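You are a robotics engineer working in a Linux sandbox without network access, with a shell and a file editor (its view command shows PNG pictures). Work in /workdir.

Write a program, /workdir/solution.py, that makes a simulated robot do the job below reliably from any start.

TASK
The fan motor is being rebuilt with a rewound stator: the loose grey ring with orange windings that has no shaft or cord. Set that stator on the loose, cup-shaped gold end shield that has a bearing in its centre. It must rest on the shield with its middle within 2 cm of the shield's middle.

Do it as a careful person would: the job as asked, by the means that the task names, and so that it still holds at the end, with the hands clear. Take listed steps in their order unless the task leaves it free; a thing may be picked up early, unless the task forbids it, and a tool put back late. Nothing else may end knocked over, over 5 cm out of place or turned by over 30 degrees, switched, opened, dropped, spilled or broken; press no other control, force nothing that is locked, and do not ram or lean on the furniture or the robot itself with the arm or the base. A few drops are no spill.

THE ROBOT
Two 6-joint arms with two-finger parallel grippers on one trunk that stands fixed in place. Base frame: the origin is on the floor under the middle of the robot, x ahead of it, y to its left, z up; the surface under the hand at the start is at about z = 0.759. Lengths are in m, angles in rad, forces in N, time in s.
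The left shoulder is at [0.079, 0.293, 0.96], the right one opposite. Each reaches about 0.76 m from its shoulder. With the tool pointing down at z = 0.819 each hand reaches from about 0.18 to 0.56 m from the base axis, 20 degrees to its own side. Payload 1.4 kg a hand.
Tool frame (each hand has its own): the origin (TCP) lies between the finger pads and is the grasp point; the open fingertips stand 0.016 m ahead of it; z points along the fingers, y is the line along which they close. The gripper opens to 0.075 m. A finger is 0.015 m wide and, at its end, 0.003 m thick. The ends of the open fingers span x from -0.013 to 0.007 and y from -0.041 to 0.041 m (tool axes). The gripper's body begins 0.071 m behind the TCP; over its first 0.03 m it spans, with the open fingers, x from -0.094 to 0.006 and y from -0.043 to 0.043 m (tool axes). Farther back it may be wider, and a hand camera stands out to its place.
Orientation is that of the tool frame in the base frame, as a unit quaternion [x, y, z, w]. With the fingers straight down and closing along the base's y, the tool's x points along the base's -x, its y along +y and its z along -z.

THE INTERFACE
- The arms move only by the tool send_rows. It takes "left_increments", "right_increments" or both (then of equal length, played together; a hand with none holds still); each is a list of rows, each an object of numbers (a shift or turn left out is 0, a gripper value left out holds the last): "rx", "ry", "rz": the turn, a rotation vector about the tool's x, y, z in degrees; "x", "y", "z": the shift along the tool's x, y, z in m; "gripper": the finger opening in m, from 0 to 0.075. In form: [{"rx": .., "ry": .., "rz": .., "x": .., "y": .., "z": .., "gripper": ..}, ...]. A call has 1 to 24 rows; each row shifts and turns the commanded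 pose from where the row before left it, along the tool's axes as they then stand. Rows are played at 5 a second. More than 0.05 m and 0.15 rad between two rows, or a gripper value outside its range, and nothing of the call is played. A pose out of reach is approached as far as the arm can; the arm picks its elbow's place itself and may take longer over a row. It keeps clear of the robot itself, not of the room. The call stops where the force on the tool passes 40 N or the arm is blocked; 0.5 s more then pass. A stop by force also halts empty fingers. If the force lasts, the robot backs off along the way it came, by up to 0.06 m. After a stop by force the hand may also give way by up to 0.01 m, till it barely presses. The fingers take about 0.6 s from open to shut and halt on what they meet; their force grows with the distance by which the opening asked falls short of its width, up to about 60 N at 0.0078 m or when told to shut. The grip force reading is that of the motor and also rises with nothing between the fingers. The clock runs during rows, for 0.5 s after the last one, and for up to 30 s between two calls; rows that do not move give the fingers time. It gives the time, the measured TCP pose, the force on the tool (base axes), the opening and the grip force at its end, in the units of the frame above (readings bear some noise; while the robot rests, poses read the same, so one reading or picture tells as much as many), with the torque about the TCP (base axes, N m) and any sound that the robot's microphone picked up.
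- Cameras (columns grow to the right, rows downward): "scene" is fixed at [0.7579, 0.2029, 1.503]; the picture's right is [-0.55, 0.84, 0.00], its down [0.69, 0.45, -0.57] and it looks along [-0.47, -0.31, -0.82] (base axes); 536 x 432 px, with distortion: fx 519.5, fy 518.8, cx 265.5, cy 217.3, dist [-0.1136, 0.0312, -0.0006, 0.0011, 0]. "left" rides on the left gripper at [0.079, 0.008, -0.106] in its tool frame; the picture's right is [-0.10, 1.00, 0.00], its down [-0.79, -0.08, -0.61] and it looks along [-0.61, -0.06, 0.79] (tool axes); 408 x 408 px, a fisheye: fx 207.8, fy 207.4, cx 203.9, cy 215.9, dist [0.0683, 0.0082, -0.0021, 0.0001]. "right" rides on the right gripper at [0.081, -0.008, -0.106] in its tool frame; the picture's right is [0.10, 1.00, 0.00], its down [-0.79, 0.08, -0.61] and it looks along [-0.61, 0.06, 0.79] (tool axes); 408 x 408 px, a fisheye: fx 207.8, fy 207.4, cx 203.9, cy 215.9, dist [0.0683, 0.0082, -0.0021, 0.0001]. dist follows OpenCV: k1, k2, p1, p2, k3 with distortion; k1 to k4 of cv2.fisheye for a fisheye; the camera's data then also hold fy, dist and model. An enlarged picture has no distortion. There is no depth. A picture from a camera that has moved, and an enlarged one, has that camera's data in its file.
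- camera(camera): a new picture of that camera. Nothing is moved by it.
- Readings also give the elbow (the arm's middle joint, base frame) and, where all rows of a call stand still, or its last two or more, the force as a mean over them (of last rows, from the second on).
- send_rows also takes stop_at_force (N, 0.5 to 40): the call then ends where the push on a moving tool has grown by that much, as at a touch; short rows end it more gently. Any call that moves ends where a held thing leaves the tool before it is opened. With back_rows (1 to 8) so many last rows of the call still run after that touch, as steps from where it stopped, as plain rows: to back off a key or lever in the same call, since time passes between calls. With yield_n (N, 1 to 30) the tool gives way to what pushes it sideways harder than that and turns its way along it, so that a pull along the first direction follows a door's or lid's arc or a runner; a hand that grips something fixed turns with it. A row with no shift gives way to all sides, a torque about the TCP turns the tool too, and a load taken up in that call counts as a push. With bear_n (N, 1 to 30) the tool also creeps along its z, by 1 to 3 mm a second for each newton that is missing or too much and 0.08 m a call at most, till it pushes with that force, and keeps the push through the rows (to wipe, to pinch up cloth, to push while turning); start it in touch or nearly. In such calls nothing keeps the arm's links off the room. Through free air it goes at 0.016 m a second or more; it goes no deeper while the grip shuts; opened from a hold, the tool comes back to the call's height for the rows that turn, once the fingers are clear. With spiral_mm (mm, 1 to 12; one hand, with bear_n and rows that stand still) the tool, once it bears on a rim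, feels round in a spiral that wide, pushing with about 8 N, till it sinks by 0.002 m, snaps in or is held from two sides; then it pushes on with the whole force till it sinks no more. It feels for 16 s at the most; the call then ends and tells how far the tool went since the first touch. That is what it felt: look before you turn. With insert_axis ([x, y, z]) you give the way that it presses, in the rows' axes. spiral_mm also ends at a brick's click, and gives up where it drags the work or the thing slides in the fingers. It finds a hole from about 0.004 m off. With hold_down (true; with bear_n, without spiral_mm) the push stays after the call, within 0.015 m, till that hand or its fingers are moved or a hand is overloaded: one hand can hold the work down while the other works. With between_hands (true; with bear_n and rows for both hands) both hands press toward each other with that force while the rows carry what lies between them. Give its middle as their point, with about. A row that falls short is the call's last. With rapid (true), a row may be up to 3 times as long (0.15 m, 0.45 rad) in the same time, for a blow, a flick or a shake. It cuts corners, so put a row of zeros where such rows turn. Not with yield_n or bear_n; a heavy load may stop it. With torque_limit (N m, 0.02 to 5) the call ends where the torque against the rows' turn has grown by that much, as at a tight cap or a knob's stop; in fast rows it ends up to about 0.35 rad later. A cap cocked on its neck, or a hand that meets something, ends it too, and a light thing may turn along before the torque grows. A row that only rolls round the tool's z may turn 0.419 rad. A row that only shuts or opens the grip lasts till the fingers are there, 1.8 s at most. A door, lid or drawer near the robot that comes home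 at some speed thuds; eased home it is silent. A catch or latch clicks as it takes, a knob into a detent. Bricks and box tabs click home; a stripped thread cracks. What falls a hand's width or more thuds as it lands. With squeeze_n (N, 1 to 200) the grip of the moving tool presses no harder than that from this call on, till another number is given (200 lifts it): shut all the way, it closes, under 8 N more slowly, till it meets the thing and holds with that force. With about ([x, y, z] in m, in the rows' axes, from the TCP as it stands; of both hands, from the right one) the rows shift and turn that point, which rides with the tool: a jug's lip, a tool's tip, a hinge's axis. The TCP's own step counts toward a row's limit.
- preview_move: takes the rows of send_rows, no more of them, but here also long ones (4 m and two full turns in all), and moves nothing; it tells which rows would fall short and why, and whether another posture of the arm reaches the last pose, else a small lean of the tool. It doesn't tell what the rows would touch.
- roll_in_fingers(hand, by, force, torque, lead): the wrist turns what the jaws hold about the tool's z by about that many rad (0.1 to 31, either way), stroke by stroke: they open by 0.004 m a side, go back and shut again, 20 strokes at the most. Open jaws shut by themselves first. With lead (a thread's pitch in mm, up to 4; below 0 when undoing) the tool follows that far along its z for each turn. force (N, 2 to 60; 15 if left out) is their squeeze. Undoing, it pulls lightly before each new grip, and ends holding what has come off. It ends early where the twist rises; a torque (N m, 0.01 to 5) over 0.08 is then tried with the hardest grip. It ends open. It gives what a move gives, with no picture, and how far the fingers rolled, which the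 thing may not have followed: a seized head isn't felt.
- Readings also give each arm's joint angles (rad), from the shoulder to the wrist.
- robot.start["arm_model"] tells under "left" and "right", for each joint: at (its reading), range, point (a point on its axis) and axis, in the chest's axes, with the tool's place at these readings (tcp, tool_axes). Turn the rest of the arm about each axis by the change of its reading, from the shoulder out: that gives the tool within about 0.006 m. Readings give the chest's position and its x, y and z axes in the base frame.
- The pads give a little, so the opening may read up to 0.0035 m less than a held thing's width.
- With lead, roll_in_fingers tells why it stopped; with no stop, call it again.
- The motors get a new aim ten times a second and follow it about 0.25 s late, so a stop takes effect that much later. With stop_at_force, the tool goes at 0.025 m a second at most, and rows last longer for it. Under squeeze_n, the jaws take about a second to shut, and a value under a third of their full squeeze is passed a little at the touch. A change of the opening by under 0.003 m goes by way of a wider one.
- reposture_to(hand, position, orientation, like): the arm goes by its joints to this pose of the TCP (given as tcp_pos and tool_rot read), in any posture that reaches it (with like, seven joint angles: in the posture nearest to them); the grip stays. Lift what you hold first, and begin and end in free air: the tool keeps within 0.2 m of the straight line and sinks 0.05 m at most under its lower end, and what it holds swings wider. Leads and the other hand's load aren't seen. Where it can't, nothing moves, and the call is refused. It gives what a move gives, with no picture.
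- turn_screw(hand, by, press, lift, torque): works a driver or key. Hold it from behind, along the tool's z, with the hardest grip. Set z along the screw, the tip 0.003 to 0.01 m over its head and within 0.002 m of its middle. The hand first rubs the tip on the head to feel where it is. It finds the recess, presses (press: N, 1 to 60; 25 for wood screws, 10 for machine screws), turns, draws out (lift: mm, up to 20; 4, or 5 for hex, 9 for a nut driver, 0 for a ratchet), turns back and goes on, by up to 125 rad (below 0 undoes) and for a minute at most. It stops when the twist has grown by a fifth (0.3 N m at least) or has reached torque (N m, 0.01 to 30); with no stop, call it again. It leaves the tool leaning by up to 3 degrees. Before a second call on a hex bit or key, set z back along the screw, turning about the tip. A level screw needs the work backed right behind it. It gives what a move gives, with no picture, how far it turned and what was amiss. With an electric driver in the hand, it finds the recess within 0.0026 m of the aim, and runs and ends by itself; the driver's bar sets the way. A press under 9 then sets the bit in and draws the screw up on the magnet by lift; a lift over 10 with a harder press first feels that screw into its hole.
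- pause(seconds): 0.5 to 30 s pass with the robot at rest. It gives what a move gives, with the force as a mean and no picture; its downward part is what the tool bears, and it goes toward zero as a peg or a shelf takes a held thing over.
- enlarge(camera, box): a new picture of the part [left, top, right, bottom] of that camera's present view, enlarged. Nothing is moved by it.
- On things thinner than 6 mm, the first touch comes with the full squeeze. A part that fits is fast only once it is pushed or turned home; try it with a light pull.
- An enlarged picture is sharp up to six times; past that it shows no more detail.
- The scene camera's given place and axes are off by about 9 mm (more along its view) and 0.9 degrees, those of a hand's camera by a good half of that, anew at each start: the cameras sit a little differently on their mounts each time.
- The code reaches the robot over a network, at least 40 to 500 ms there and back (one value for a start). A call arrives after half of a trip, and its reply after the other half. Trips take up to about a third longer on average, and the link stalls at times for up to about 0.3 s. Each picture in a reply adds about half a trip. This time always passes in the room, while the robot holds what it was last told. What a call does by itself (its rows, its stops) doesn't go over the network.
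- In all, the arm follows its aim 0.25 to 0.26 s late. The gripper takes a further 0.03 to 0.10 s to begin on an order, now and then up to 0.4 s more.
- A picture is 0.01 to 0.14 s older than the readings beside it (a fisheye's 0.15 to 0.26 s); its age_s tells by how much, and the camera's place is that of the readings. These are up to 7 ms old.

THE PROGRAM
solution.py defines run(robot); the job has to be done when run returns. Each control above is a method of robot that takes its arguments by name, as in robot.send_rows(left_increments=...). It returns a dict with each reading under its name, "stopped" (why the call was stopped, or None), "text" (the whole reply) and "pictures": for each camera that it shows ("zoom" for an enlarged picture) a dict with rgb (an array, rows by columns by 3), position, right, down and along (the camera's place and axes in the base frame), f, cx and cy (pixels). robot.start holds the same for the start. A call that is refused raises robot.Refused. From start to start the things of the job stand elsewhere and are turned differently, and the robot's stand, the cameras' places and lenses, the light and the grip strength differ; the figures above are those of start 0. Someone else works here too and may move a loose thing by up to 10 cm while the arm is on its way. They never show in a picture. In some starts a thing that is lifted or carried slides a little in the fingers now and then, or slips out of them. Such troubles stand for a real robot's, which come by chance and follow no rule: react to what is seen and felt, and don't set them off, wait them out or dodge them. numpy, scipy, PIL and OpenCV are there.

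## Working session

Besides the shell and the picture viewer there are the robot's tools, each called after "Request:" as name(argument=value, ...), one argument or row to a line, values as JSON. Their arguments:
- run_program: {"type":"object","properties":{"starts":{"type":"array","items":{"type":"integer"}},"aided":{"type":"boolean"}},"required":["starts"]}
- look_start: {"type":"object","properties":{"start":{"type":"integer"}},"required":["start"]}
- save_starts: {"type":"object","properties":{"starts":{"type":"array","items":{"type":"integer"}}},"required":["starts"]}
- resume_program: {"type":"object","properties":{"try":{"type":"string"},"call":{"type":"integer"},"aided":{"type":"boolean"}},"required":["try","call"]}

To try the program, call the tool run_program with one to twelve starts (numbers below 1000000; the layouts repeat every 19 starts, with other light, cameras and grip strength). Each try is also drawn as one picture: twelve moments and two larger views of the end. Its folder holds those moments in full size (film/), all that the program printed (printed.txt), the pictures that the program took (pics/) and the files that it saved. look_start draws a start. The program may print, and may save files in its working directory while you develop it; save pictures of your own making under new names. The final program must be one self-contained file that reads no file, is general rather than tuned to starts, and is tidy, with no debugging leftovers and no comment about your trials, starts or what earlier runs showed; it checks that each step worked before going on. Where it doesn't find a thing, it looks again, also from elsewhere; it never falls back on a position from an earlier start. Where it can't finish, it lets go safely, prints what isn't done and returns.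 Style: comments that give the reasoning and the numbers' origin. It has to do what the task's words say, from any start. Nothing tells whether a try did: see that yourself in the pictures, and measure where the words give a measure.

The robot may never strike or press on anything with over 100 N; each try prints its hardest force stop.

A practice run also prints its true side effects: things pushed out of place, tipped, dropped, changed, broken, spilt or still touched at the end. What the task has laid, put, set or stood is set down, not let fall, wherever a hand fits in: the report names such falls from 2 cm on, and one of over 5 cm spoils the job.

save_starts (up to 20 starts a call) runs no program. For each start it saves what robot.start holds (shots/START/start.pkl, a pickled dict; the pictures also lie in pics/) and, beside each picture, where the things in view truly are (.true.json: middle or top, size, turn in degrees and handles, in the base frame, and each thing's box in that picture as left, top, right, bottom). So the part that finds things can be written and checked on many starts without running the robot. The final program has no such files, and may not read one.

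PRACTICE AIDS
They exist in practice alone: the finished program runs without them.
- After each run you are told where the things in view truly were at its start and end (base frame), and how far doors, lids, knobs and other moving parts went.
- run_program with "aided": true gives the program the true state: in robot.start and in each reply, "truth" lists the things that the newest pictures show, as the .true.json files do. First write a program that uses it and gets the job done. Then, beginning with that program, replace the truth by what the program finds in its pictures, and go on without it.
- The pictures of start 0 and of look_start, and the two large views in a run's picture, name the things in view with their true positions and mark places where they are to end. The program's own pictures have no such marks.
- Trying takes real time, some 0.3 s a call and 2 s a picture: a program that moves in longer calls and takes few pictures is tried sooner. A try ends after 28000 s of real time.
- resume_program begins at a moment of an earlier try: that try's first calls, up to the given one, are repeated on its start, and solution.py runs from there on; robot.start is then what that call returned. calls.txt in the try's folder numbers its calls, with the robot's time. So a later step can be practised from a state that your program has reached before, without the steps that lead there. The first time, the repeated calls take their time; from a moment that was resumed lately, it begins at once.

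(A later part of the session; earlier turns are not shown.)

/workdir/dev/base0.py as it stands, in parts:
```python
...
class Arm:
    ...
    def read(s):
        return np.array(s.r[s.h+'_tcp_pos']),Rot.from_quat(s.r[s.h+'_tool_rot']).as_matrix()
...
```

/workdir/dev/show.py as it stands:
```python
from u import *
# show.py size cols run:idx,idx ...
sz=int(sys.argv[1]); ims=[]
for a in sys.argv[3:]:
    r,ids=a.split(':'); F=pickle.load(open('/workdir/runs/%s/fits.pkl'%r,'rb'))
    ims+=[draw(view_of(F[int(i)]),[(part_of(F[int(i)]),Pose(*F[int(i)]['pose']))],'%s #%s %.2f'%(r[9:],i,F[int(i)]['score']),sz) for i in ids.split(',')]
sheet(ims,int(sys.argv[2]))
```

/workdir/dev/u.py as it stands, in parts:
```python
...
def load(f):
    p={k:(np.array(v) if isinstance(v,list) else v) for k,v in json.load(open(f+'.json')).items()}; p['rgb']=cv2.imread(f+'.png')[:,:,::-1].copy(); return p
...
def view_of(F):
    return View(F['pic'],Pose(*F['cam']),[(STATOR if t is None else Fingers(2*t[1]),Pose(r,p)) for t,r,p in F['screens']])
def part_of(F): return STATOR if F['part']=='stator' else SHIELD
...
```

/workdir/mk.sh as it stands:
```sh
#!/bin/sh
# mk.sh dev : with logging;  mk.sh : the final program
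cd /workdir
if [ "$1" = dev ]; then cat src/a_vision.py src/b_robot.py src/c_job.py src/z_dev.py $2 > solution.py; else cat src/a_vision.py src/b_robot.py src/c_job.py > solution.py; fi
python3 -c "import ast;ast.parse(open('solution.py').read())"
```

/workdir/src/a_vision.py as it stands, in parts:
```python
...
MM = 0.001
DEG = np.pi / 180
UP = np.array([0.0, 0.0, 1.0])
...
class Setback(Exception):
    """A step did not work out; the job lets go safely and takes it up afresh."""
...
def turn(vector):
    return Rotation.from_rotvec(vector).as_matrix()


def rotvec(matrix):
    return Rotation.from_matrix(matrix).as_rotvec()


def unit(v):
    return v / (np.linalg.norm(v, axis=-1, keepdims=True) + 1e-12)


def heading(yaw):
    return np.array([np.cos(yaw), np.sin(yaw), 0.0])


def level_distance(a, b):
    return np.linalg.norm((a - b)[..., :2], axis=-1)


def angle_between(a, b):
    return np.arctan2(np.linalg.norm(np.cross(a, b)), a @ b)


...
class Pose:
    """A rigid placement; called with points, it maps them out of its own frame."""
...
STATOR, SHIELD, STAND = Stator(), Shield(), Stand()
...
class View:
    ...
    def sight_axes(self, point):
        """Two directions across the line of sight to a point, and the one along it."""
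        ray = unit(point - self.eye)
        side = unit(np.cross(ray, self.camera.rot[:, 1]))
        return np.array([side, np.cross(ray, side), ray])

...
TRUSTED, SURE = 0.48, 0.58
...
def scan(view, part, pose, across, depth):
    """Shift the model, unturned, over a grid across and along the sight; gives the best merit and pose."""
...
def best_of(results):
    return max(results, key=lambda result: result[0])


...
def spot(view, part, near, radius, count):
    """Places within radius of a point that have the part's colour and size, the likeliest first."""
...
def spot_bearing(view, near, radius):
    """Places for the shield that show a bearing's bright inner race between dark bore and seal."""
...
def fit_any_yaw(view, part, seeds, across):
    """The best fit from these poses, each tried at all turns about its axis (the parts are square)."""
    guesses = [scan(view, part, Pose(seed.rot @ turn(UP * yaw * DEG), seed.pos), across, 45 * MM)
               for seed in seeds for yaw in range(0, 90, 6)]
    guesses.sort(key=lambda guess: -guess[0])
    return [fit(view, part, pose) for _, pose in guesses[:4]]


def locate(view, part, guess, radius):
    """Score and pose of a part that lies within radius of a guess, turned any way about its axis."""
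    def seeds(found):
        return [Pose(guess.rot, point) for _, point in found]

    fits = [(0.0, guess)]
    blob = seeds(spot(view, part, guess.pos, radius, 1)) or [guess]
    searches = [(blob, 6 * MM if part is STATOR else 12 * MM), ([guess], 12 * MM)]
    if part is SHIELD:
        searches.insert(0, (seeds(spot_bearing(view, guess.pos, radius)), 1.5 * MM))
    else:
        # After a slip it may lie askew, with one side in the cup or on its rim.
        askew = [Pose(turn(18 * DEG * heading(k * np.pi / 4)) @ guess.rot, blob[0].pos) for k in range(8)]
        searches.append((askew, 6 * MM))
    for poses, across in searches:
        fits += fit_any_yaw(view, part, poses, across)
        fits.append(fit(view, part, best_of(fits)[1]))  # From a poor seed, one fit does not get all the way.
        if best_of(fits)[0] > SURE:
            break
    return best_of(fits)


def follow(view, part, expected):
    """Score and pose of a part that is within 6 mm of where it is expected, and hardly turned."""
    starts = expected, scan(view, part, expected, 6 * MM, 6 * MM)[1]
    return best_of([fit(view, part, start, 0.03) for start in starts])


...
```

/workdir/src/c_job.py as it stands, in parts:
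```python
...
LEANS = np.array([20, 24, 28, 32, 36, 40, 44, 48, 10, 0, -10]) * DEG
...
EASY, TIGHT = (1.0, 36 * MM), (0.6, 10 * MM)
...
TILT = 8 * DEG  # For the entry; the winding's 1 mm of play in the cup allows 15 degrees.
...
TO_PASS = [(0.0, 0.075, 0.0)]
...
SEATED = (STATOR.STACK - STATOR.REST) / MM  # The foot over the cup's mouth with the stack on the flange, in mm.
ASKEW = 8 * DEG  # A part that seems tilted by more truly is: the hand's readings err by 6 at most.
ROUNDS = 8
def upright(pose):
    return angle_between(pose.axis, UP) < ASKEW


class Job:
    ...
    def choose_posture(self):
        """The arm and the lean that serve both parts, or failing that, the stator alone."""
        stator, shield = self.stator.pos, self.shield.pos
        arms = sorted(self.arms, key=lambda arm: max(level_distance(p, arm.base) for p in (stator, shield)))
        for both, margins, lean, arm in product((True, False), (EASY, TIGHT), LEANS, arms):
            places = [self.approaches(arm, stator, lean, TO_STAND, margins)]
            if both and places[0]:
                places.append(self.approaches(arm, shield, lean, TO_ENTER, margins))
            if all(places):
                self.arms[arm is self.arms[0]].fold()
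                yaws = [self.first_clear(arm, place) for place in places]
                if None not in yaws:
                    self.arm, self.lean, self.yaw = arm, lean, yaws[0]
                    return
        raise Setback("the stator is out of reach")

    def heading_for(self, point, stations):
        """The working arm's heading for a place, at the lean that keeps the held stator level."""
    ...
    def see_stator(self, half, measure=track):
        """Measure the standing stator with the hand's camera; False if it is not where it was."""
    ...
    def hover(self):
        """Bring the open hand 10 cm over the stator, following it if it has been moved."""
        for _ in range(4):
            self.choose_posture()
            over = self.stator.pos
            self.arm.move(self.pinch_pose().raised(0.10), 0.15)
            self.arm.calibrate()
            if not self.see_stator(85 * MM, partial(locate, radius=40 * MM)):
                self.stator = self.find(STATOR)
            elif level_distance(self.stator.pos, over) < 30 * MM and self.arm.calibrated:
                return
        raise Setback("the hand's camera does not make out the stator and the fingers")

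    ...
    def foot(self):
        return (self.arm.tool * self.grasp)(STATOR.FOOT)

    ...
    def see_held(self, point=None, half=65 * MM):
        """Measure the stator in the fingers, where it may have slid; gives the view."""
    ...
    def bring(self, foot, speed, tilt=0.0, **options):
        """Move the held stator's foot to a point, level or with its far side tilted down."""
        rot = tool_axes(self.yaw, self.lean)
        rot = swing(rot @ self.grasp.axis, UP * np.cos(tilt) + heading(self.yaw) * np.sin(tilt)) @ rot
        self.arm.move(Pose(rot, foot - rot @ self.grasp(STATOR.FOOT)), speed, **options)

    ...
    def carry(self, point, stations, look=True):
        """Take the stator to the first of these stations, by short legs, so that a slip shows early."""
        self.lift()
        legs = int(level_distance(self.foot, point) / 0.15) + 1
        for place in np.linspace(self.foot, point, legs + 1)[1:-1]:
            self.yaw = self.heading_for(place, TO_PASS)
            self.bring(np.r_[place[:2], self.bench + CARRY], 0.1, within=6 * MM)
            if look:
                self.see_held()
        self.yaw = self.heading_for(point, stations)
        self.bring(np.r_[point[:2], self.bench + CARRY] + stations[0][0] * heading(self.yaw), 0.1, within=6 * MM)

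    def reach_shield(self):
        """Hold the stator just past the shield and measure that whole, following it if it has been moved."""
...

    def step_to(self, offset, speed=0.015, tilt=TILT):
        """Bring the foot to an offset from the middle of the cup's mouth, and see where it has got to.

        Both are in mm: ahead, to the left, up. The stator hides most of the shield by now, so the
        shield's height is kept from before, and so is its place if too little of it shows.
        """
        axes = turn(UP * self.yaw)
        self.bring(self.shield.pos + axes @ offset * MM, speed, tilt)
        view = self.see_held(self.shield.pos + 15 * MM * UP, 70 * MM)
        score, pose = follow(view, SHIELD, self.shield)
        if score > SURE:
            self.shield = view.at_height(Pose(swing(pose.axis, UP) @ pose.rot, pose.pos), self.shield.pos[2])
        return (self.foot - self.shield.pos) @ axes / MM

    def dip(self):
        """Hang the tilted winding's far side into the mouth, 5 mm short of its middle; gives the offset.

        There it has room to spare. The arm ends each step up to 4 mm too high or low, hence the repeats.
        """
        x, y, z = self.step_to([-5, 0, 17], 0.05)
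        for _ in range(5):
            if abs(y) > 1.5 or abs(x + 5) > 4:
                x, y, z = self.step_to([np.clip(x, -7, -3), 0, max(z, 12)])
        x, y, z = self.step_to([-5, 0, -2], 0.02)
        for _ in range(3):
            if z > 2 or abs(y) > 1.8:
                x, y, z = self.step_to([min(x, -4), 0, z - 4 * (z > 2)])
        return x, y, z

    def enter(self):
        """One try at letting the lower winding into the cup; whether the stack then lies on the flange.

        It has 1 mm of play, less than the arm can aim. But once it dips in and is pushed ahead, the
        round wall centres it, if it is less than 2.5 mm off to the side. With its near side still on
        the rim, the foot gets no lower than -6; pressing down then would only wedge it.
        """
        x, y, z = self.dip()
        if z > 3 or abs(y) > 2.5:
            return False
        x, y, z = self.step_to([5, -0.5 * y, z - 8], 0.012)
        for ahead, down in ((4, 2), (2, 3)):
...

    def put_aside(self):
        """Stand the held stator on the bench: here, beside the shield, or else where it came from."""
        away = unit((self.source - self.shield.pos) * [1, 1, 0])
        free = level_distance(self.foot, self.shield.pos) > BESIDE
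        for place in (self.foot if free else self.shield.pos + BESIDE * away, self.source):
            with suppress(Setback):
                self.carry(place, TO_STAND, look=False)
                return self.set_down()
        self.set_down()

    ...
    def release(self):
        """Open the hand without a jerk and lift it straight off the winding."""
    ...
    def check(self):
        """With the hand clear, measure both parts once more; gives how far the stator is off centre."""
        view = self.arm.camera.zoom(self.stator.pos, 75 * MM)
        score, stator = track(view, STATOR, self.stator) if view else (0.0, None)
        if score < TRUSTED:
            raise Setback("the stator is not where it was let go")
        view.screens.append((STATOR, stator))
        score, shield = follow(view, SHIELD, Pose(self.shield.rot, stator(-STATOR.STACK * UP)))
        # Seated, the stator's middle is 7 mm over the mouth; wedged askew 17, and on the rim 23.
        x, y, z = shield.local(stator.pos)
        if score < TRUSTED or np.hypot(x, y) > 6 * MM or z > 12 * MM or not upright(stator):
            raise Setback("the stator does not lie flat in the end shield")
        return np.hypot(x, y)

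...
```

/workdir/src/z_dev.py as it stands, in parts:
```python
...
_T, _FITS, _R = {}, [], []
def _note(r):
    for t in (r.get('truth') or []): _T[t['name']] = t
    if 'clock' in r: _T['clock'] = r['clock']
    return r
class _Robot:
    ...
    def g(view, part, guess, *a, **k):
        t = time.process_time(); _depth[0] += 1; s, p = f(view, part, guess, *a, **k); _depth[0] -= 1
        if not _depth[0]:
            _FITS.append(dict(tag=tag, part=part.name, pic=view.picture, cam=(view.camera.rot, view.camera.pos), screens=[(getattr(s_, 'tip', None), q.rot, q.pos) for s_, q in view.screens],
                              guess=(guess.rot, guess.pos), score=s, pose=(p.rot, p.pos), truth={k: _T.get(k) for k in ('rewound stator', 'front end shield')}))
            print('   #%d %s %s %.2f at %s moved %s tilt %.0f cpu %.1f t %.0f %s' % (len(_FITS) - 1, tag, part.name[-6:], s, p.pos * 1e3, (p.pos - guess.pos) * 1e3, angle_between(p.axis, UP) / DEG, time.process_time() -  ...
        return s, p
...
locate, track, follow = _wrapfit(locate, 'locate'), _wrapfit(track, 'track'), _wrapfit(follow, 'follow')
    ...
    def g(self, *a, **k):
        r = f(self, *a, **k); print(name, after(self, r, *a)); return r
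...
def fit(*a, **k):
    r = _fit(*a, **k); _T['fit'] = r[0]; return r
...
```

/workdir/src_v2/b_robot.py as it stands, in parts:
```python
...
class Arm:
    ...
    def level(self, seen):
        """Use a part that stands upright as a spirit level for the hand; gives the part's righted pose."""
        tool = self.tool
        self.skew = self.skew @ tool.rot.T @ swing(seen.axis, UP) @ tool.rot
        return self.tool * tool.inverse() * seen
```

```bash
cd /workdir && grep -n 'step_to' runs/016_start20/log.txt | head -12 | cut -c1-150; sed -n '/step_to/,$p' runs/016_start20/log.txt | sed -n 6,26p | cut -c1-160; cat runs/017_start101/calls.txt | sed -n 28,52p | cut -c1-200; grep -n "reach" runs/017_start99/calls.txt | cut -c1-600
```

```text
29:step_to [-5.  0. 18.] -> [-8.1 -3.  19.5] F [-2.6, -2.6, -2.8] elbow 2.19
33:step_to [-7.   0.  19.5] -> [-7.5 -1.  19.9] F [-1.6, -1.2, -3.5] elbow 2.18
37:step_to [-5.  0. -2.] -> [-4.3 -0.1 -0.8] F [-1.0, 0.1, -2.4] elbow 2.21
40:step_to [ 4.   0.1 -7.8] -> [-0.4  0.5 -4.3] F [-4.4, -1.9, 0.1] elbow 2.19
43:step_to [ 0.6  0.5 -9.3] -> [-0.3  0.8 -5.6] F [1.2, 0.0, 5.9] elbow 2.19
95:step_to [-5.  0. 18.] -> [-3.6  2.1 20.3] F [2.4, 0.9, -3.1] elbow 2.47
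99:step_to [-3.6  0.  20.3] -> [-5.2  0.2 19.9] F [-2.3, 0.1, -3.2] elbow 2.46
103:step_to [-5.  0. -2.] -> [-3.5 -0.3 -1.5] F [0.3, -0.1, -1.2] elbow 2.52
106:step_to [ 4.   0.1 -8.5] -> [-0.6  0.7 -5.5] F [-4.5, -1.1, 1.9] elbow 2.50
109:step_to [  0.4   0.7 -10.5] -> [-0.5  0.2 -5.9] F [-1.6, -0.6, 10.3] elbow 2.50
112:step_to [  0.   0. -20.] -> [-2.1  0.  -7. ] F [-7.2, 0.1, 26.1] elbow 2.70
   #18 track stator 0.59 at [ 310.  -164.9  806.8] moved [-0.1 -0.   0. ] tilt 9 cpu 0.1 t 87 T [ 308. -171.  806.] 9 [ 309. -171.]
see_held off [1.7 0.2 0.7] turned 1.0 opening 62.9
   #19 track shield 0.65 at [ 310.3 -164.8  785.2] moved [ 0.2 -1.3  0.3] tilt 0 cpu 0.1 t 87 T [ 308. -171.  806.] 9 [ 309. -171.]
step_to [-5.  0. -2.] -> [-4.3 -0.1 -0.8] F [-1.0, 0.1, -2.4] elbow 2.21
   #20 track stator 0.57 at [ 313.4 -162.4  803.3] moved [-0.  -0.1  0.1] tilt 10 cpu 0.1 t 91 T [ 312. -169.  802.] 10 [ 309. -171.]
see_held off [1.7 0.1 0.6] turned 1.0 opening 62.9
step_to [ 4.   0.1 -7.8] -> [-0.4  0.5 -4.3] F [-4.4, -1.9, 0.1] elbow 2.19
   #21 track stator 0.58 at [ 313.4 -162.2  802. ] moved [ 0.   0.1 -0. ] tilt 10 cpu 0.1 t 94 T [ 312. -169.  801.] 10 [ 309. -171.]
see_held off [1.7 0.2 0.6] turned 1.0 opening 62.9
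step_to [ 0.6  0.5 -9.3] -> [-0.3  0.8 -5.6] F [1.2, 0.0, 5.9] elbow 2.19
   #22 track stator 0.37 at [ 318.2 -153.7  791.1] moved [  0.4   6.2 -11. ] tilt 17 cpu 4.2 t 97 T [ 312. -169.  801.] 11 [ 309. -171.]
Setback: the stator cannot be made out in the fingers.
head_for 9
set_down [ 293.3 -262.2  777.2]
   #23 locate stator 0.36 at [ 296.  -255.9  795.2] moved [10.   5.1 13.2] tilt 18 cpu 4.0 t 123 T [ 287. -265.  800.] 12 [ 283. -266.]
   #24 locate stator 0.35 at [ 320.4 -260.5  772.6] moved [16.4  0.5 -9.4] tilt 20 cpu 4.3 t 130 T [ 287. -265.  800.] 12 [ 283. -266.]
   #25 locate stator 0.39 at [ 751.  -275.4  791.3] moved [-45.   -2.4   9.3] tilt 19 cpu 2.9 t 136 T [ 287. -265.  800.] 12 [ 283. -266.]
   #26 locate stator 0.26 at [ 309.9 -242.9  794.2] moved [-24.1  -2.9  12.2] tilt 21 cpu 4.0 t 136 T [ 287. -265.  800.] 12 [ 283. -266.]
   #27 locate stator 0.21 at [-101.9 -362.7  796.3] moved [-0.9 12.3 14.3] tilt 2 cpu 3.7 t 136 T [ 287. -265.  800.] 12 [ 283. -266.]
   #28 locate stator 0.38 at [ 278.5 -264.8  776.4] moved [-7.5 -3.8 -5.6] tilt 2 cpu 3.1 t 148 T [ 287. -265.  800.] 12 [ 283. -266.]
   #29 locate stator 0.25 at [ 295.7 -257.7  776.4] moved [-38.3 -17.7  -5.6] tilt 18 cpu 4.1 t 148 T [ 287. -265.  800.] 12 [ 283. -266.]
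28 23.9 s send_rows
29 25.0 s pause
30 25.2 s enlarge
31 28.1 s send_rows
32 29.2 s pause
33 29.3 s enlarge
34 29.6 s preview_move
35 31.9 s send_rows
36 33.0 s pause
37 33.1 s enlarge
38 33.6 s preview_move
39 36.0 s send_rows
40 37.1 s pause
41 37.2 s enlarge
42 39.8 s send_rows
43 40.9 s pause
44 41.0 s enlarge
45 43.7 s send_rows
46 44.9 s pause
47 45.0 s enlarge
48 47.5 s send_rows
49 48.6 s pause
50 48.7 s enlarge
51 49.8 s send_rows
52 51.0 s pause
```

```bash
cd /workdir/dev && python3 show.py 420 3 017_start107:11,14,16 && python3 - <<'E'
from u import *
F=pickle.load(open('../runs/017_start107/fits.pkl','rb'))
for i in (11,14,16):
    f=F[i]; v=view_of(f); g=Pose(*f['guess']); print(g.pos*1e3,[(round(s,2),p*1e3) for s,p in spot(v,STATOR,g.pos,.04,1)],[(round(s,2),p*1e3) for s,p in spot(v,STATOR,g.pos,.08,1)], v.eye*1e3)
    s,p=locate(v,STATOR,g,.08); print(s,p.pos*1e3)
st=pickle.load(open('../shots/4/start.pkl','rb')); print(st['arm_model']['right']['range'], st['arm_model']['right']['point'][0])
E
```

```text
[515.8  13.5 782. ] [(0.05, array([523.3, -25.5, 782. ]))] [(0.34, array([526.3, -36. , 782. ]))] [411.6  79.2 963.3]
0.5919362325658679 [516.  -26.4 798.9]
[509.9   6.2 787.1] [(0.37, array([521.9, -31.3, 787.1]))] [(0.38, array([521.9, -32.8, 787.1]))] [410.5  72.3 963.8]
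0.4232891635581935 [533.3 -41.2 779.5]
[509.7   3.4 782. ] [(0.2, array([526.2, -32.6, 782. ]))] [(0.32, array([530.7, -37.1, 782. ]))] [400.7  78.7 950.4]
0.6351586739031566 [516.2 -24.3 799.8]
[[-2.58309, 3.01942], [-1.53589, 2.05949], [0.0, 0.0], [0.03491, 3.05433], [-1.53589, 1.53589], [0.03491, 3.10669], [-2.05949, 2.05949]] [0.06, -0.3, -0.0409]
```

View /workdir/dev/a.png

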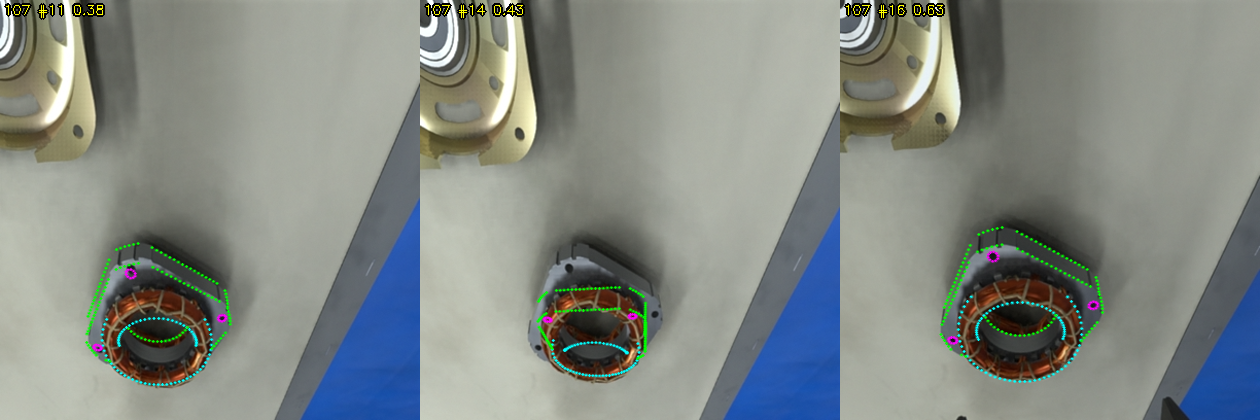

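```bash
cd /workdir/dev && cat > e42.py <<'E'
from u import *
F=pickle.load(open('../runs/017_start107/fits.pkl','rb'))
f=F[14]; v=view_of(f); g=Pose(*f['guess'])
s,R=fit(v,STATOR,Pose(F[16]['pose'][0],[517,-24,799.])if 0 else Pose(F[16]['pose'][0],np.array([.512,-.026,.803]))); 
s,R=track(v,STATOR,R); print('right',s,R.pos*1e3,rotvec(R.rot)/DEG)
b=spot(v,STATOR,g.pos,.08,1)[0][1]; print(v.sight_axes(b)@(R.pos-b)*1e3)
G=[(scan(v,STATOR,Pose(turn(UP*y*DEG),b),6*MM,45*MM),y) for y in range(0,90,6)]
for (m,p),y in G:
    s,q=fit(v,STATOR,p); s2,q=fit(v,STATOR,q); print(y,'%.3f'%m,v.sight_axes(b)@(p.pos-b)*1e3,'%.2f %.2f'%(s,s2))
E
python3 e42.py
```

```text
right 0.5894884886556663 [516.  -27.  798.6] [-5.6 -3.4 20.8]
[ -0.2  -1.3 -14.1]
0 0.266 [ 1.5 -4.5 15.9] 0.32 0.33
6 0.268 [-0.  -0.  39.9] 0.33 0.33
12 0.274 [-1.5 -4.5 15.9] 0.32 0.32
18 0.296 [ -0.    1.5 -15.9] 0.37 0.37
24 0.288 [ -0.   -1.5 -15.9] 0.59 0.59
30 0.286 [-0.  -4.5  8. ] 0.38 0.39
36 0.280 [-0.  -4.5  8. ] 0.38 0.39
42 0.287 [ 0.  -4.5 15.9] 0.38 0.39
48 0.276 [-1.5 -4.5  8. ] 0.34 0.34
54 0.290 [-1.5 -4.5 15.9] 0.36 0.37
60 0.289 [ 1.5 -4.5  0. ] 0.32 0.37
66 0.271 [-1.5 -4.5 23.9] 0.37 0.37
72 0.263 [-6.   1.5 47.8] 0.31 0.31
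78 0.275 [-3.  -1.5 39.9] 0.32 0.30
84 0.263 [ 1.5 -4.5 15.9] 0.31 0.31
```

```bash
cd /workdir && python3 - <<'E'
p='src/a_vision.py'; s=open(p).read()
old=s[s.index('def locate(view'):s.index('def follow(view')]
new='''def locate(view, part, guess, radius):
    """Score and pose of a part that lies within radius of a guess, turned any way about its axis."""
    def seeds(points, tilt=0):
        tilts = [turn(tilt * DEG * heading(k * np.pi / 4)) for k in range(8 if tilt else 1)]
        return [Pose(rot @ guess.rot, point) for point in points for rot in tilts]

    blob = [point for _, point in spot(view, part, guess.pos, radius, 1)] or [guess.pos]
    # The cheap searches come first. The tilts are for a hand whose readings are off, and for a
    # stator that has slipped and lies with one side in the cup or on its rim.
    if part is STATOR:
        searches = [(seeds(blob), 6), ([guess], 12), (seeds(blob, 6), 6), (seeds(blob, 16), 6)]
    else:
        bearings = [point for _, point in spot_bearing(view, guess.pos, radius)]
        searches = [(seeds(bearings), 1.5), (seeds(blob), 12), ([guess], 12), (seeds(bearings, 6), 1.5)]
    fits = [(0.0, guess)]
    for poses, across in searches:
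        fits += fit_any_yaw(view, part, poses, across * MM)
        fits.append(fit(view, part, best_of(fits)[1]))  # From a poor seed, one fit does not get all the way.
        if best_of(fits)[0] > SURE:
            break
    return best_of(fits)


'''
s=s.replace(old,new).replace("for _, pose in guesses[:4]]","for _, pose in guesses[:6]]")
open(p,'w').write(s)

p='src/c_job.py'; s=open(p).read()
s=s.replace("ASKEW = 8 * DEG  # A part that seems tilted by more truly is: the hand's readings err by 6 at most.",
"ASKEW = 11 * DEG  # A part that seems tilted by more truly is: hand and camera together err by 8 at most.\nNEAREST = 0.25  # Nearer to the shoulder's axis, the hand's camera would meet the arm's own foot.")
s=s.replace('''        arms = sorted(self.arms, key=lambda arm: max(level_distance(p, arm.base) for p in (stator, shield)))
        for both, margins, lean, arm in product((True, False), (EASY, TIGHT), LEANS, arms):
''','''        arms = sorted(self.arms, key=lambda arm: max(level_distance(p, arm.base) for p in (stator, shield)))
        # The arms place things up to 3 cm apart, so the one that has begun goes on if it can.
        groups = [[self.arm], arms] if self.arm else [arms]
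        options = ((both, margins, lean, arm) for both in (True, False) for group in groups
                   for margins, lean, arm in product((EASY, TIGHT), LEANS, group))
        for both, margins, lean, arm in options:
''')
s=s.replace("self.see_stator(85 * MM, partial(locate, radius=40 * MM))","self.see_stator(95 * MM, partial(locate, radius=70 * MM))")
s=s.replace('''[1:-1]:
            self.yaw = self.heading_for(place, TO_PASS)
''','''[1:-1]:
            out = (place - self.arm.base) * [1, 1, 0]
            place += unit(out) * max(0.0, NEAREST - np.linalg.norm(out))
            self.yaw = self.heading_for(place, TO_PASS)
''')
old=s[s.index('    def step_to('):s.index('    def put_aside(')]
new='''    def step_to(self, offset, speed=0.015, tilt=TILT):
        """Bring the foot to an offset from the middle of the cup's mouth, and see where it has got to.

        Both are in mm: ahead, to the left, up. With the two parts in one picture, that is good to
        1 mm. If too little of the shield shows, it is taken to be where it was last seen.
        """
        axes = turn(UP * self.yaw)
        self.bring(self.shield.pos + axes @ offset * MM, speed, tilt)
        view = self.see_held(self.shield.pos + 15 * MM * UP, 70 * MM)
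        score, pose = follow(view, SHIELD, self.shield)
        if score > SURE:
            self.shield = pose
        return (self.foot - self.shield.pos) @ axes / MM

    def dip(self):
        """Hang the tilted winding's far side into the mouth, 5 mm short of its middle; gives the offset.

        There it has room to spare. The arm ends each step up to 4 mm too high or low, hence the repeats.
        """
        x, y, z = self.step_to([-5, 0, 15], 0.05)
        for _ in range(5):
            if abs(y) > 1.5 or abs(x + 5) > 4:
                x, y, z = self.step_to([np.clip(x, -7, -3), 0, max(z, 11)])
        x, y, z = self.step_to([-5, 0, -1], 0.02)
        for _ in range(4):
            if z > 2 or abs(y) > 1.8:
                x, y, z = self.step_to([min(x, -4), 0, z - 4 * (z > 2)])
        return x, y, z

    def enter(self):
        """One try at letting the lower winding into the cup; whether the stack then lies on the flange.

        It has under 1 mm of play, less than the arm can aim. But once it dips in and is pushed ahead,
        the round wall centres it, if it is less than 2.5 mm off to the side. Tilted by 8 degrees it
        would wedge in the mouth, so it is half levelled in that push, and pressed only when level.
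        """
        x, y, z = self.dip()
        if z > 3 or abs(y) > 2.5:
            return False
        x, y, z = self.step_to([4, -0.5 * y, z - 5], 0.012, TILT / 2)
        for _ in range(2):
            if x < -1.5:
                x, y, z = self.step_to([x + 4, 0, z], 0.012, TILT / 2)
        stalls = 0
        while z > SEATED + 1 and stalls < 2:
            before = z
            x, y, z = self.step_to([x, y, max(z - 6, SEATED - 3)], tilt=0.0)
            stalls += z > before - 1.5
        return abs(z - SEATED) < 4 and np.hypot(x, y) < 5

    def set_on_shield(self):
        for _ in range(5):
            self.reach_shield()
            if self.enter():
                return self.release()
        raise Setback("the winding does not go into the cup")

'''
s=s.replace(old,new)
s=s.replace("if score < TRUSTED or np.hypot(x, y) > 6 * MM or z > 12 * MM or not upright(stator):","if score < TRUSTED or np.hypot(x, y) > 6 * MM or z > 12 * MM:")
open(p,'w').write(s)

p='src/z_dev.py'; s=open(p).read()
s=s.replace("    if 'clock' in r:","    if 'text' in r and ('short' in r['text'] or 'reach' in r['text']) and 'clock' in r: print('TEXT', r['text'][:400])\n    if 'clock' in r:")
open(p,'w').write(s)
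E
cd dev && cat > e43.py <<'E'
import u; from u import *
from multiprocessing import Pool
cv2.setNumThreads(1)
S=[]
for d in sys.argv[1:]:
  for r in sorted(glob.glob('../runs/%s*'%d)):
    for i,f in enumerate(pickle.load(open(r+'/fits.pkl','rb'))):
        if f['tag']=='locate': f['id']='%s:%d'%(r[8:],i); S.append(f)
def work(i):
    F=S[i]; v=view_of(F); part=part_of(F); g=Pose(*F['guess']); t=time.time()
    T=F['truth']['rewound stator' if part is STATOR else 'front end shield']
    if not T: return None
    c=np.array(T['centre'])+(0 if part is STATOR else .012)*UP
    s,p=locate(v,part,g,.07 if part is STATOR else .04)
    return (F['id'],F['part'][-6:],bool(level_distance(g.pos,c)<.07),round(s,2),round(F['score'],2),(p.pos-c)*1e3,round(angle_between(p.axis,UP)/DEG),T['tilt'],round(time.time()-t,1))
with Pool() as P: R=[r for r in P.map(work,range(len(S)),1) if r]
print(len(R))
for r in R:
    if (r[2] and r[3]<.58) or (not r[2] and r[3]>.44): print(*r)
E
OMP_NUM_THREADS=1 python3 e43.py 016 017
```

```text
332
016_start20:25 stator False 0.45 0.39 [441.3 -21.4  -1.8] 20 12 4.6
016_start20:34 stator False 0.45 0.32 [514.6 -10.  -44.1] 6 12 4.3
016_start20:50 shield True 0.26 0.24 [  9.4   2.8 -32.9] 2 2 2.9
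016_start20:56 shield True 0.46 0.51 [-0.2  2.9  2.8] 1 0 4.6
016_start40:0 stator True 0.5 0.41 [ -9.5   8.8 -16.9] 1 0 4.5
016_start40:5 stator True 0.49 0.41 [ -9.5   8.8 -16.8] 1 0 4.0
016_start40:21 stator True 0.5 0.41 [ -9.5   8.8 -17. ] 1 0 3.9
016_start42:17 shield True 0.42 0.42 [ 17.4  27.6 -39.7] 2 0 4.0
016_start42:21 shield True 0.44 0.36 [ 17.4  26.9 -38.3] 2 0 5.1
016_start47:8 shield False 0.51 0.48 [307.9 622.7   2.4] 2 0 2.3
016_start47:13 shield False 0.51 0.48 [305.5 620.5   4.1] 2 0 2.5
016_start47:18 shield False 0.51 0.48 [305.1 620.1   4.3] 2 0 2.2
016_start47:23 shield False 0.51 0.48 [305.5 620.4   4.1] 2 0 2.3
016_start47:28 shield False 0.51 0.48 [307.5 622.3   2.6] 2 0 2.1
016_start47:33 shield False 0.51 0.49 [305.1 620.1   4.4] 2 0 2.1
016_start47:38 shield False 0.51 0.49 [304.7 619.7   4.6] 2 0 2.0
017_start101:23 shield True 0.52 0.52 [14.5 -1.3  3.1] 1 0 2.2
```

```bash
cd /workdir && cat > src/x_exp.py <<'E'

_bias = [0.0]
_st = Job.step_to
def _biased(self, offset, *a, **k):
    r = _st(self, [offset[0], offset[1] + _bias[0], offset[2]], *a, **k)
    _T['fmax'] = max(_T.get('fmax', -9), self.arm.reading[self.arm.hand + '_wrist_force'][2]); _T['n'] = _T.get('n', 0) + 1
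    return r - [0, _bias[0], 0]
Job.step_to = _biased
def _many(self):
    res = []
    for b in (0, 1.5, -1.5, 2.5, -2.5, 0):
        _bias[0] = b; _T['fmax'] = -9; _T['n'] = 0
        self.reach_shield(); p = np.array(_T['front end shield']['centre'])
        ok = Job.enter.__closure__[[c for c in range(3) if callable(Job.enter.__closure__[c].cell_contents) and getattr(Job.enter.__closure__[c].cell_contents, '__name__', '') == 'enter'][0]].cell_contents(self)
        print('enter bias %.1f %s n %d F %.0f moved %.0f z %.0f' % (b, ok, _T['n'], _T['fmax'], np.linalg.norm(p - _T['front end shield']['centre']) * 1e3, _T['rewound stator']['centre'][2] * 1e3))
    self.release()
Job.set_on_shield = _many
E
./mk.sh dev src/x_exp.py
```

```text
(no output)
```

Request:
run_program(
  starts=[101,99,97,108,20],
  aided=true,
)

```text
start 101: the program ran to its end; ended at 467 s after 429 calls; force stops 0; side effects: none; picture: runs/018_start101/film.png
truly, at the start (base frame, m): rewound stator middle [0.374, -0.421, 0.782], turned -112.0 degrees; front end shield middle [0.27, -0.202, 0.771], turned 132.0 degrees; plain yoke clamp middle [0.568, -0.271, 0.763], turned 22.0 degrees; cross-head screwdriver middle [0.705, -0.422, 0.771], turned 43.0 degrees
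truly, at the end (base frame, m): rewound stator middle [0.264, -0.205, 0.79], turned -49.0 degrees; front end shield middle [0.264, -0.205, 0.771], turned 116.0 degrees; plain yoke clamp middle [0.568, -0.271, 0.763], turned 22.0 degrees; worn bearing middle [0.627, -0.058, 0.763], turned -90.0 degrees
truly, parts that move: meter switch turns from 0 (shut) to 90 (open) degrees: 0 at the start, 0 to 0 on the way, 0 at the end; left front guard clip turns from 0 (shut) to 90 (open) degrees: 90 at the start, 90 to 90 on the way, 90 at the end; rotor shaft turns from 0 (shut) to 360 (open) degrees: 0 at the start, 0 to 0 on the way, 0 at the end; right front guard clip turns from 0 (shut) to 90 (open) degrees: 90 at the start, 90 to 90 on the way, 90 at the end
choose_posture right lean 20 yaw -19
enter bias 0.0 True n 5 F -1 moved 1 z 790
enter bias 1.5 True n 6 F 1 moved 2 z 791
Setback: the stator has slid in the fingers.
choose_posture right lean 20 yaw 1
enter bias 0.0 True n 5 F -1 moved 1 z 790
enter bias 1.5 False n 8 F 14 moved 16 z 793
enter bias -1.5 True n 6 F 9 moved 3 z 790
Setback: the stator has slid in the fingers.
choose_posture right lean 20 yaw 3
enter bias 0.0 True n 7 F 6 moved 1 z 790
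enter bias 1.5 True n 6 F -2 moved 3 z 790
enter bias -1.5 False n 6 F 21 moved 2 z 806
enter bias 2.5 True n 8 F 12 moved 14 z 794
enter bias -2.5 False n 5 F 22 moved 3 z 805
enter bias 0.0 True n 5 F 3 moved 2 z 790
Done: the stator rests in the end shield, 1 mm off its middle.

start 99: the program ran to its end; ended at 968 s after 652 calls; force stops 2, the hardest at 50 N; side effects: none; picture: runs/018_start99/film.png
truly, at the start (base frame, m): rewound stator middle [0.274, -0.399, 0.782], turned 143.0 degrees; front end shield middle [0.248, -0.113, 0.771], turned 42.0 degrees; long self-tapping screw middle [0.529, -0.241, 0.763], turned -154.0 degrees; plain yoke clamp middle [0.568, -0.271, 0.763], turned 22.0 degrees; motor screw middle [0.569, -0.253, 0.763], turned 93.0 degrees; worn bearing middle [0.627, -0.058, 0.763], turned -90.0 degrees; fibre spacer middle [0.67, -0.265, 0.761], turned -115.0 degrees; left front guard clip middle [0.648, 0.042, 0.838], turned to 90.0 degrees (shut 0.0, open 90.0); cross-head screwdriver middle [0.705, -0.422, 0.771], turned 43.0 degrees; green motor lead middle [0.716, -0.354, 0.768]
truly, at the end (base frame, m): rewound stator middle [0.348, -0.134, 0.782], turned -138.0 degrees; front end shield middle [0.239, -0.112, 0.771], turned 41.0 degrees; long self-tapping screw middle [0.529, -0.241, 0.763], turned -154.0 degrees; motor screw middle [0.569, -0.253, 0.763], turned 93.0 degrees; plain yoke clamp middle [0.568, -0.271, 0.763], turned 22.0 degrees; worn bearing middle [0.627, -0.058, 0.763], turned -90.0 degrees; left front guard clip middle [0.648, 0.042, 0.838], turned to 90.0 degrees (shut 0.0, open 90.0); fibre spacer middle [0.67, -0.265, 0.761], turned -115.0 degrees; motor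 cover middle [0.714, -0.014, 0.865], turned -3.0 degrees; motor screw middle [0.734, -0.128, 0.763], turned 103.0 degrees; right front guard clip middle [0.754, -0.128, 0.815], turned to 90.0 degrees (shut 0.0, open 90.0); motor screw middle [0.744, -0.146, 0.763], turned -67.0 degrees; motor cowl middle [0.75, -0.045, 0.815], turned -95.0 degrees; lead ends middle [0.664, -0.418, 0.761], turned -90.0 degrees; green motor lead middle [0.716, -0.354, 0.768]
truly, parts that move: left front guard clip turns from 0 (shut) to 90 (open) degrees: 90 at the start, 90 to 90 on the way, 90 at the end; meter switch turns from 0 (shut) to 90 (open) degrees: 0 at the start, 0 to 0 on the way, 0 at the end; right front guard clip turns from 0 (shut) to 90 (open) degrees: 90 at the start, 90 to 90 on the way, 90 at the end
choose_posture right lean 20 yaw -27
enter bias 0.0 True n 5 F 1 moved 1 z 790
enter bias 1.5 True n 6 F 2 moved 2 z 790
enter bias -1.5 True n 6 F -2 moved 1 z 792
Setback: the stator has slid in the fingers.
choose_posture right lean 20 yaw -27
enter bias 0.0 True n 7 F 2 moved 8 z 790
enter bias 1.5 True n 5 F -0 moved 2 z 790
Setback: the stator has slid in the fingers.
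choose_posture right lean 20 yaw 24
enter bias 0.0 True n 6 F 0 moved 1 z 790
Setback: the stator has slid in the fingers.
choose_posture right lean 20 yaw 25
enter bias 0.0 True n 6 F 0 moved 1 z 790
Setback: the stator has slid in the fingers.
choose_posture right lean 20 yaw 25
Setback: the stator has slid in the fingers.
choose_posture right lean 20 yaw 31
Setback: the stator is no longer under the hand.
choose_posture right lean 20 yaw 28
choose_posture right lean 20 yaw 28
choose_posture right lean 20 yaw 28
choose_posture right lean 20 yaw 28
Setback: the hand's camera does not make out the stator and the fingers.
choose_posture right lean 20 yaw 28
choose_posture right lean 20 yaw 28
choose_posture right lean 20 yaw 28
choose_posture right lean 20 yaw 28
Setback: the hand's camera does not make out the stator and the fingers.
Not done: the stator is not seated on the end shield, as the hand's camera does not make out the stator and the fingers.

start 97: the program ran to its end; ended at 262 s after 239 calls; force stops 0; side effects: none; picture: runs/018_start97/film.png
truly, at the start (base frame, m): rewound stator middle [0.625, -0.107, 0.782], turned 2.0 degrees; front end shield middle [0.359, 0.123, 0.771], turned -68.0 degrees; long self-tapping screw middle [0.615, 0.204, 0.763], turned -109.0 degrees; left front guard clip middle [0.499, 0.488, 0.838], turned to 90.0 degrees (shut 0.0, open 90.0); worn bearing middle [0.555, 0.402, 0.763], turned -45.0 degrees; motor screw middle [0.652, 0.224, 0.763], turned 138.0 degrees; plain yoke clamp middle [0.664, 0.21, 0.763], turned 67.0 degrees; motor cover middle [0.585, 0.495, 0.865], turned 42.0 degrees; motor cowl middle [0.633, 0.499, 0.815], turned -50.0 degrees; motor screw middle [0.68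, 0.429, 0.763], turned 148.0 degrees
truly, at the end (base frame, m): rewound stator middle [0.361, 0.125, 0.79], turned 35.0 degrees; front end shield middle [0.361, 0.125, 0.771], turned -70.0 degrees; long self-tapping screw middle [0.615, 0.204, 0.763], turned -109.0 degrees; motor screw middle [0.652, 0.224, 0.763], turned 138.0 degrees; plain yoke clamp middle [0.664, 0.21, 0.763], turned 67.0 degrees; worn bearing middle [0.555, 0.402, 0.763], turned -45.0 degrees; left front guard clip middle [0.499, 0.488, 0.838], turned to 90.0 degrees (shut 0.0, open 90.0); motor cover middle [0.585, 0.495, 0.865], turned 42.0 degrees
truly, parts that move: left front guard clip turns from 0 (shut) to 90 (open) degrees: 90 at the start, 90 to 90 on the way, 90 at the end; right front guard clip turns from 0 (shut) to 90 (open) degrees: 90 at the start, 90 to 90 on the way, 90 at the end; meter switch turns from 0 (shut) to 90 (open) degrees: 0 at the start, 0 to 0 on the way, 0 at the end
choose_posture right lean 40 yaw 17
enter bias 0.0 False n 7 F -0 moved 0 z 806
enter bias 1.5 True n 7 F -1 moved 2 z 790
enter bias -1.5 True n 9 F -1 moved 1 z 790
enter bias 2.5 True n 10 F -1 moved 2 z 790
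enter bias -2.5 True n 9 F -1 moved 1 z 793
enter bias 0.0 True n 9 F -1 moved 3 z 790
Done: the stator rests in the end shield, 1 mm off its middle.

start 108: the program ran to its end; ended at 463 s after 313 calls; force stops 0; side effects: none; picture: runs/018_start108/film.png
truly, at the start (base frame, m): rewound stator middle [0.456, -0.07, 0.782], turned -48.0 degrees; front end shield middle [0.414, 0.11, 0.771], turned -16.0 degrees; long self-tapping screw middle [0.579, 0.169, 0.763], turned -109.0 degrees; motor screw middle [0.616, 0.189, 0.763], turned 138.0 degrees; worn bearing middle [0.519, 0.367, 0.763], turned -45.0 degrees; plain yoke clamp middle [0.629, 0.175, 0.763], turned 67.0 degrees; left front guard clip middle [0.464, 0.453, 0.838], turned to 90.0 degrees (shut 0.0, open 90.0); motor cover middle [0.55, 0.46, 0.865], turned 42.0 degrees
truly, at the end (base frame, m): rewound stator middle [0.416, 0.108, 0.79], turned -44.0 degrees; front end shield middle [0.415, 0.108, 0.771], turned -26.0 degrees; long self-tapping screw middle [0.579, 0.169, 0.763], turned -109.0 degrees; motor screw middle [0.616, 0.189, 0.763], turned 138.0 degrees; plain yoke clamp middle [0.629, 0.175, 0.763], turned 67.0 degrees; worn bearing middle [0.519, 0.367, 0.763], turned -45.0 degrees; fibre spacer middle [0.697, 0.251, 0.761], turned -70.0 degrees; left front guard clip middle [0.464, 0.453, 0.838], turned to 90.0 degrees (shut 0.0, open 90.0); motor cover middle [0.55, 0.46, 0.865], turned 42.0 degrees; motor cowl middle [0.597, 0.464, 0.815], turned -50.0 degrees; green motor lead middle [0.792, 0.221, 0.768]; rear end shield middle [0.769, 0.328, 0.797], turned -46.0 degrees; cross-head screwdriver middle [0.832, 0.165, 0.771], turned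 88.0 degrees; wound stator middle [0.79, 0.305, 0.797], turned -46.0 degrees; rotor shaft middle [0.793, 0.303, 0.797], turned to 0.0 degrees (shut 0.0, open 360.0)
truly, parts that move: left front guard clip turns from 0 (shut) to 90 (open) degrees: 90 at the start, 90 to 90 on the way, 90 at the end; right front guard clip turns from 0 (shut) to 90 (open) degrees: 90 at the start, 90 to 90 on the way, 90 at the end; rotor shaft turns from 0 (shut) to 360 (open) degrees: 0 at the start, 0 to 0 on the way, 0 at the end
choose_posture left lean 28 yaw -43
enter bias 0.0 True n 5 F -1 moved 1 z 791
enter bias 1.5 True n 5 F -2 moved 0 z 790
enter bias -1.5 True n 6 F 2 moved 2 z 790
Setback: the stator has slid in the fingers.
choose_posture left lean 20 yaw -37
enter bias 0.0 True n 6 F -2 moved 1 z 790
enter bias 1.5 False n 7 F 10 moved 0 z 806
enter bias -1.5 False n 6 F 9 moved 1 z 806
enter bias 2.5 True n 5 F -1 moved 1 z 791
enter bias -2.5 False n 6 F 6 moved 1 z 806
enter bias 0.0 True n 6 F -1 moved 1 z 790
Done: the stator rests in the end shield, 2 mm off its middle.

start 20: the program ran to its end; ended at 830 s after 683 calls; force stops 0; side effects: none; picture: runs/018_start20/film.png
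truly, at the start (base frame, m): rewound stator middle [0.268, -0.387, 0.782], turned 124.0 degrees; front end shield middle [0.309, -0.171, 0.771], turned -149.0 degrees; plain yoke clamp middle [0.568, -0.271, 0.763], turned 22.0 degrees; left front guard clip middle [0.648, 0.042, 0.838], turned to 90.0 degrees (shut 0.0, open 90.0); cross-head screwdriver middle [0.705, -0.422, 0.771], turned 43.0 degrees
truly, at the end (base frame, m): rewound stator middle [0.352, -0.245, 0.782], turned 174.0 degrees; front end shield middle [0.296, -0.171, 0.771], turned -154.0 degrees; plain yoke clamp middle [0.568, -0.271, 0.763], turned 22.0 degrees; cross-head screwdriver middle [0.705, -0.422, 0.771], turned 43.0 degrees; steel-bushed yoke clamp middle [0.632, -0.504, 0.763], turned -40.0 degrees; motor cover middle [0.714, -0.014, 0.865], turned -3.0 degrees; rear end shield middle [0.776, -0.262, 0.797], turned -91.0 degrees
truly, parts that move: left front guard clip turns from 0 (shut) to 90 (open) degrees: 90 at the start, 90 to 90 on the way, 90 at the end; rotor shaft turns from 0 (shut) to 360 (open) degrees: 0 at the start, 0 to 0 on the way, 0 at the end; right front guard clip turns from 0 (shut) to 90 (open) degrees: 90 at the start, 90 to 90 on the way, 90 at the end
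choose_posture right lean 20 yaw -17
enter bias 0.0 True n 6 F 1 moved 1 z 790
Setback: the stator has slid in the fingers.
choose_posture right lean 20 yaw 10
enter bias 0.0 False n 6 F 8 moved 0 z 804
enter bias 1.5 True n 5 F 1 moved 2 z 790
enter bias -1.5 True n 6 F 9 moved 1 z 791
Setback: the stator has slid in the fingers.
choose_posture right lean 20 yaw 8
enter bias 0.0 True n 6 F 1 moved 1 z 790
enter bias 1.5 False n 6 F 11 moved 1 z 804
Setback: the stator has slid in the fingers.
choose_posture right lean 20 yaw 9
enter bias 0.0 True n 5 F -1 moved 1 z 790
enter bias 1.5 True n 6 F 8 moved 2 z 792
enter bias -1.5 True n 7 F 11 moved 2 z 790
enter bias 2.5 True n 5 F -1 moved 6 z 790
Setback: the stator has slid in the fingers.
choose_posture right lean 20 yaw 26
enter bias 0.0 True n 5 F -0 moved 1 z 792
Setback: the stator has slid in the fingers.
choose_posture right lean 20 yaw 11
Setback: the stator is no longer under the hand.
choose_posture right lean 20 yaw 11
choose_posture right lean 20 yaw 10
choose_posture right lean 20 yaw 12
choose_posture right lean 20 yaw 12
Setback: the hand's camera does not make out the stator and the fingers.
choose_posture right lean 20 yaw 12
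choose_posture right lean 20 yaw 12
choose_posture right lean 20 yaw 12
choose_posture right lean 20 yaw 12
Setback: the hand's camera does not make out the stator and the fingers.
Not done: the stator is not seated on the end shield, as the hand's camera does not make out the stator and the fingers.
```

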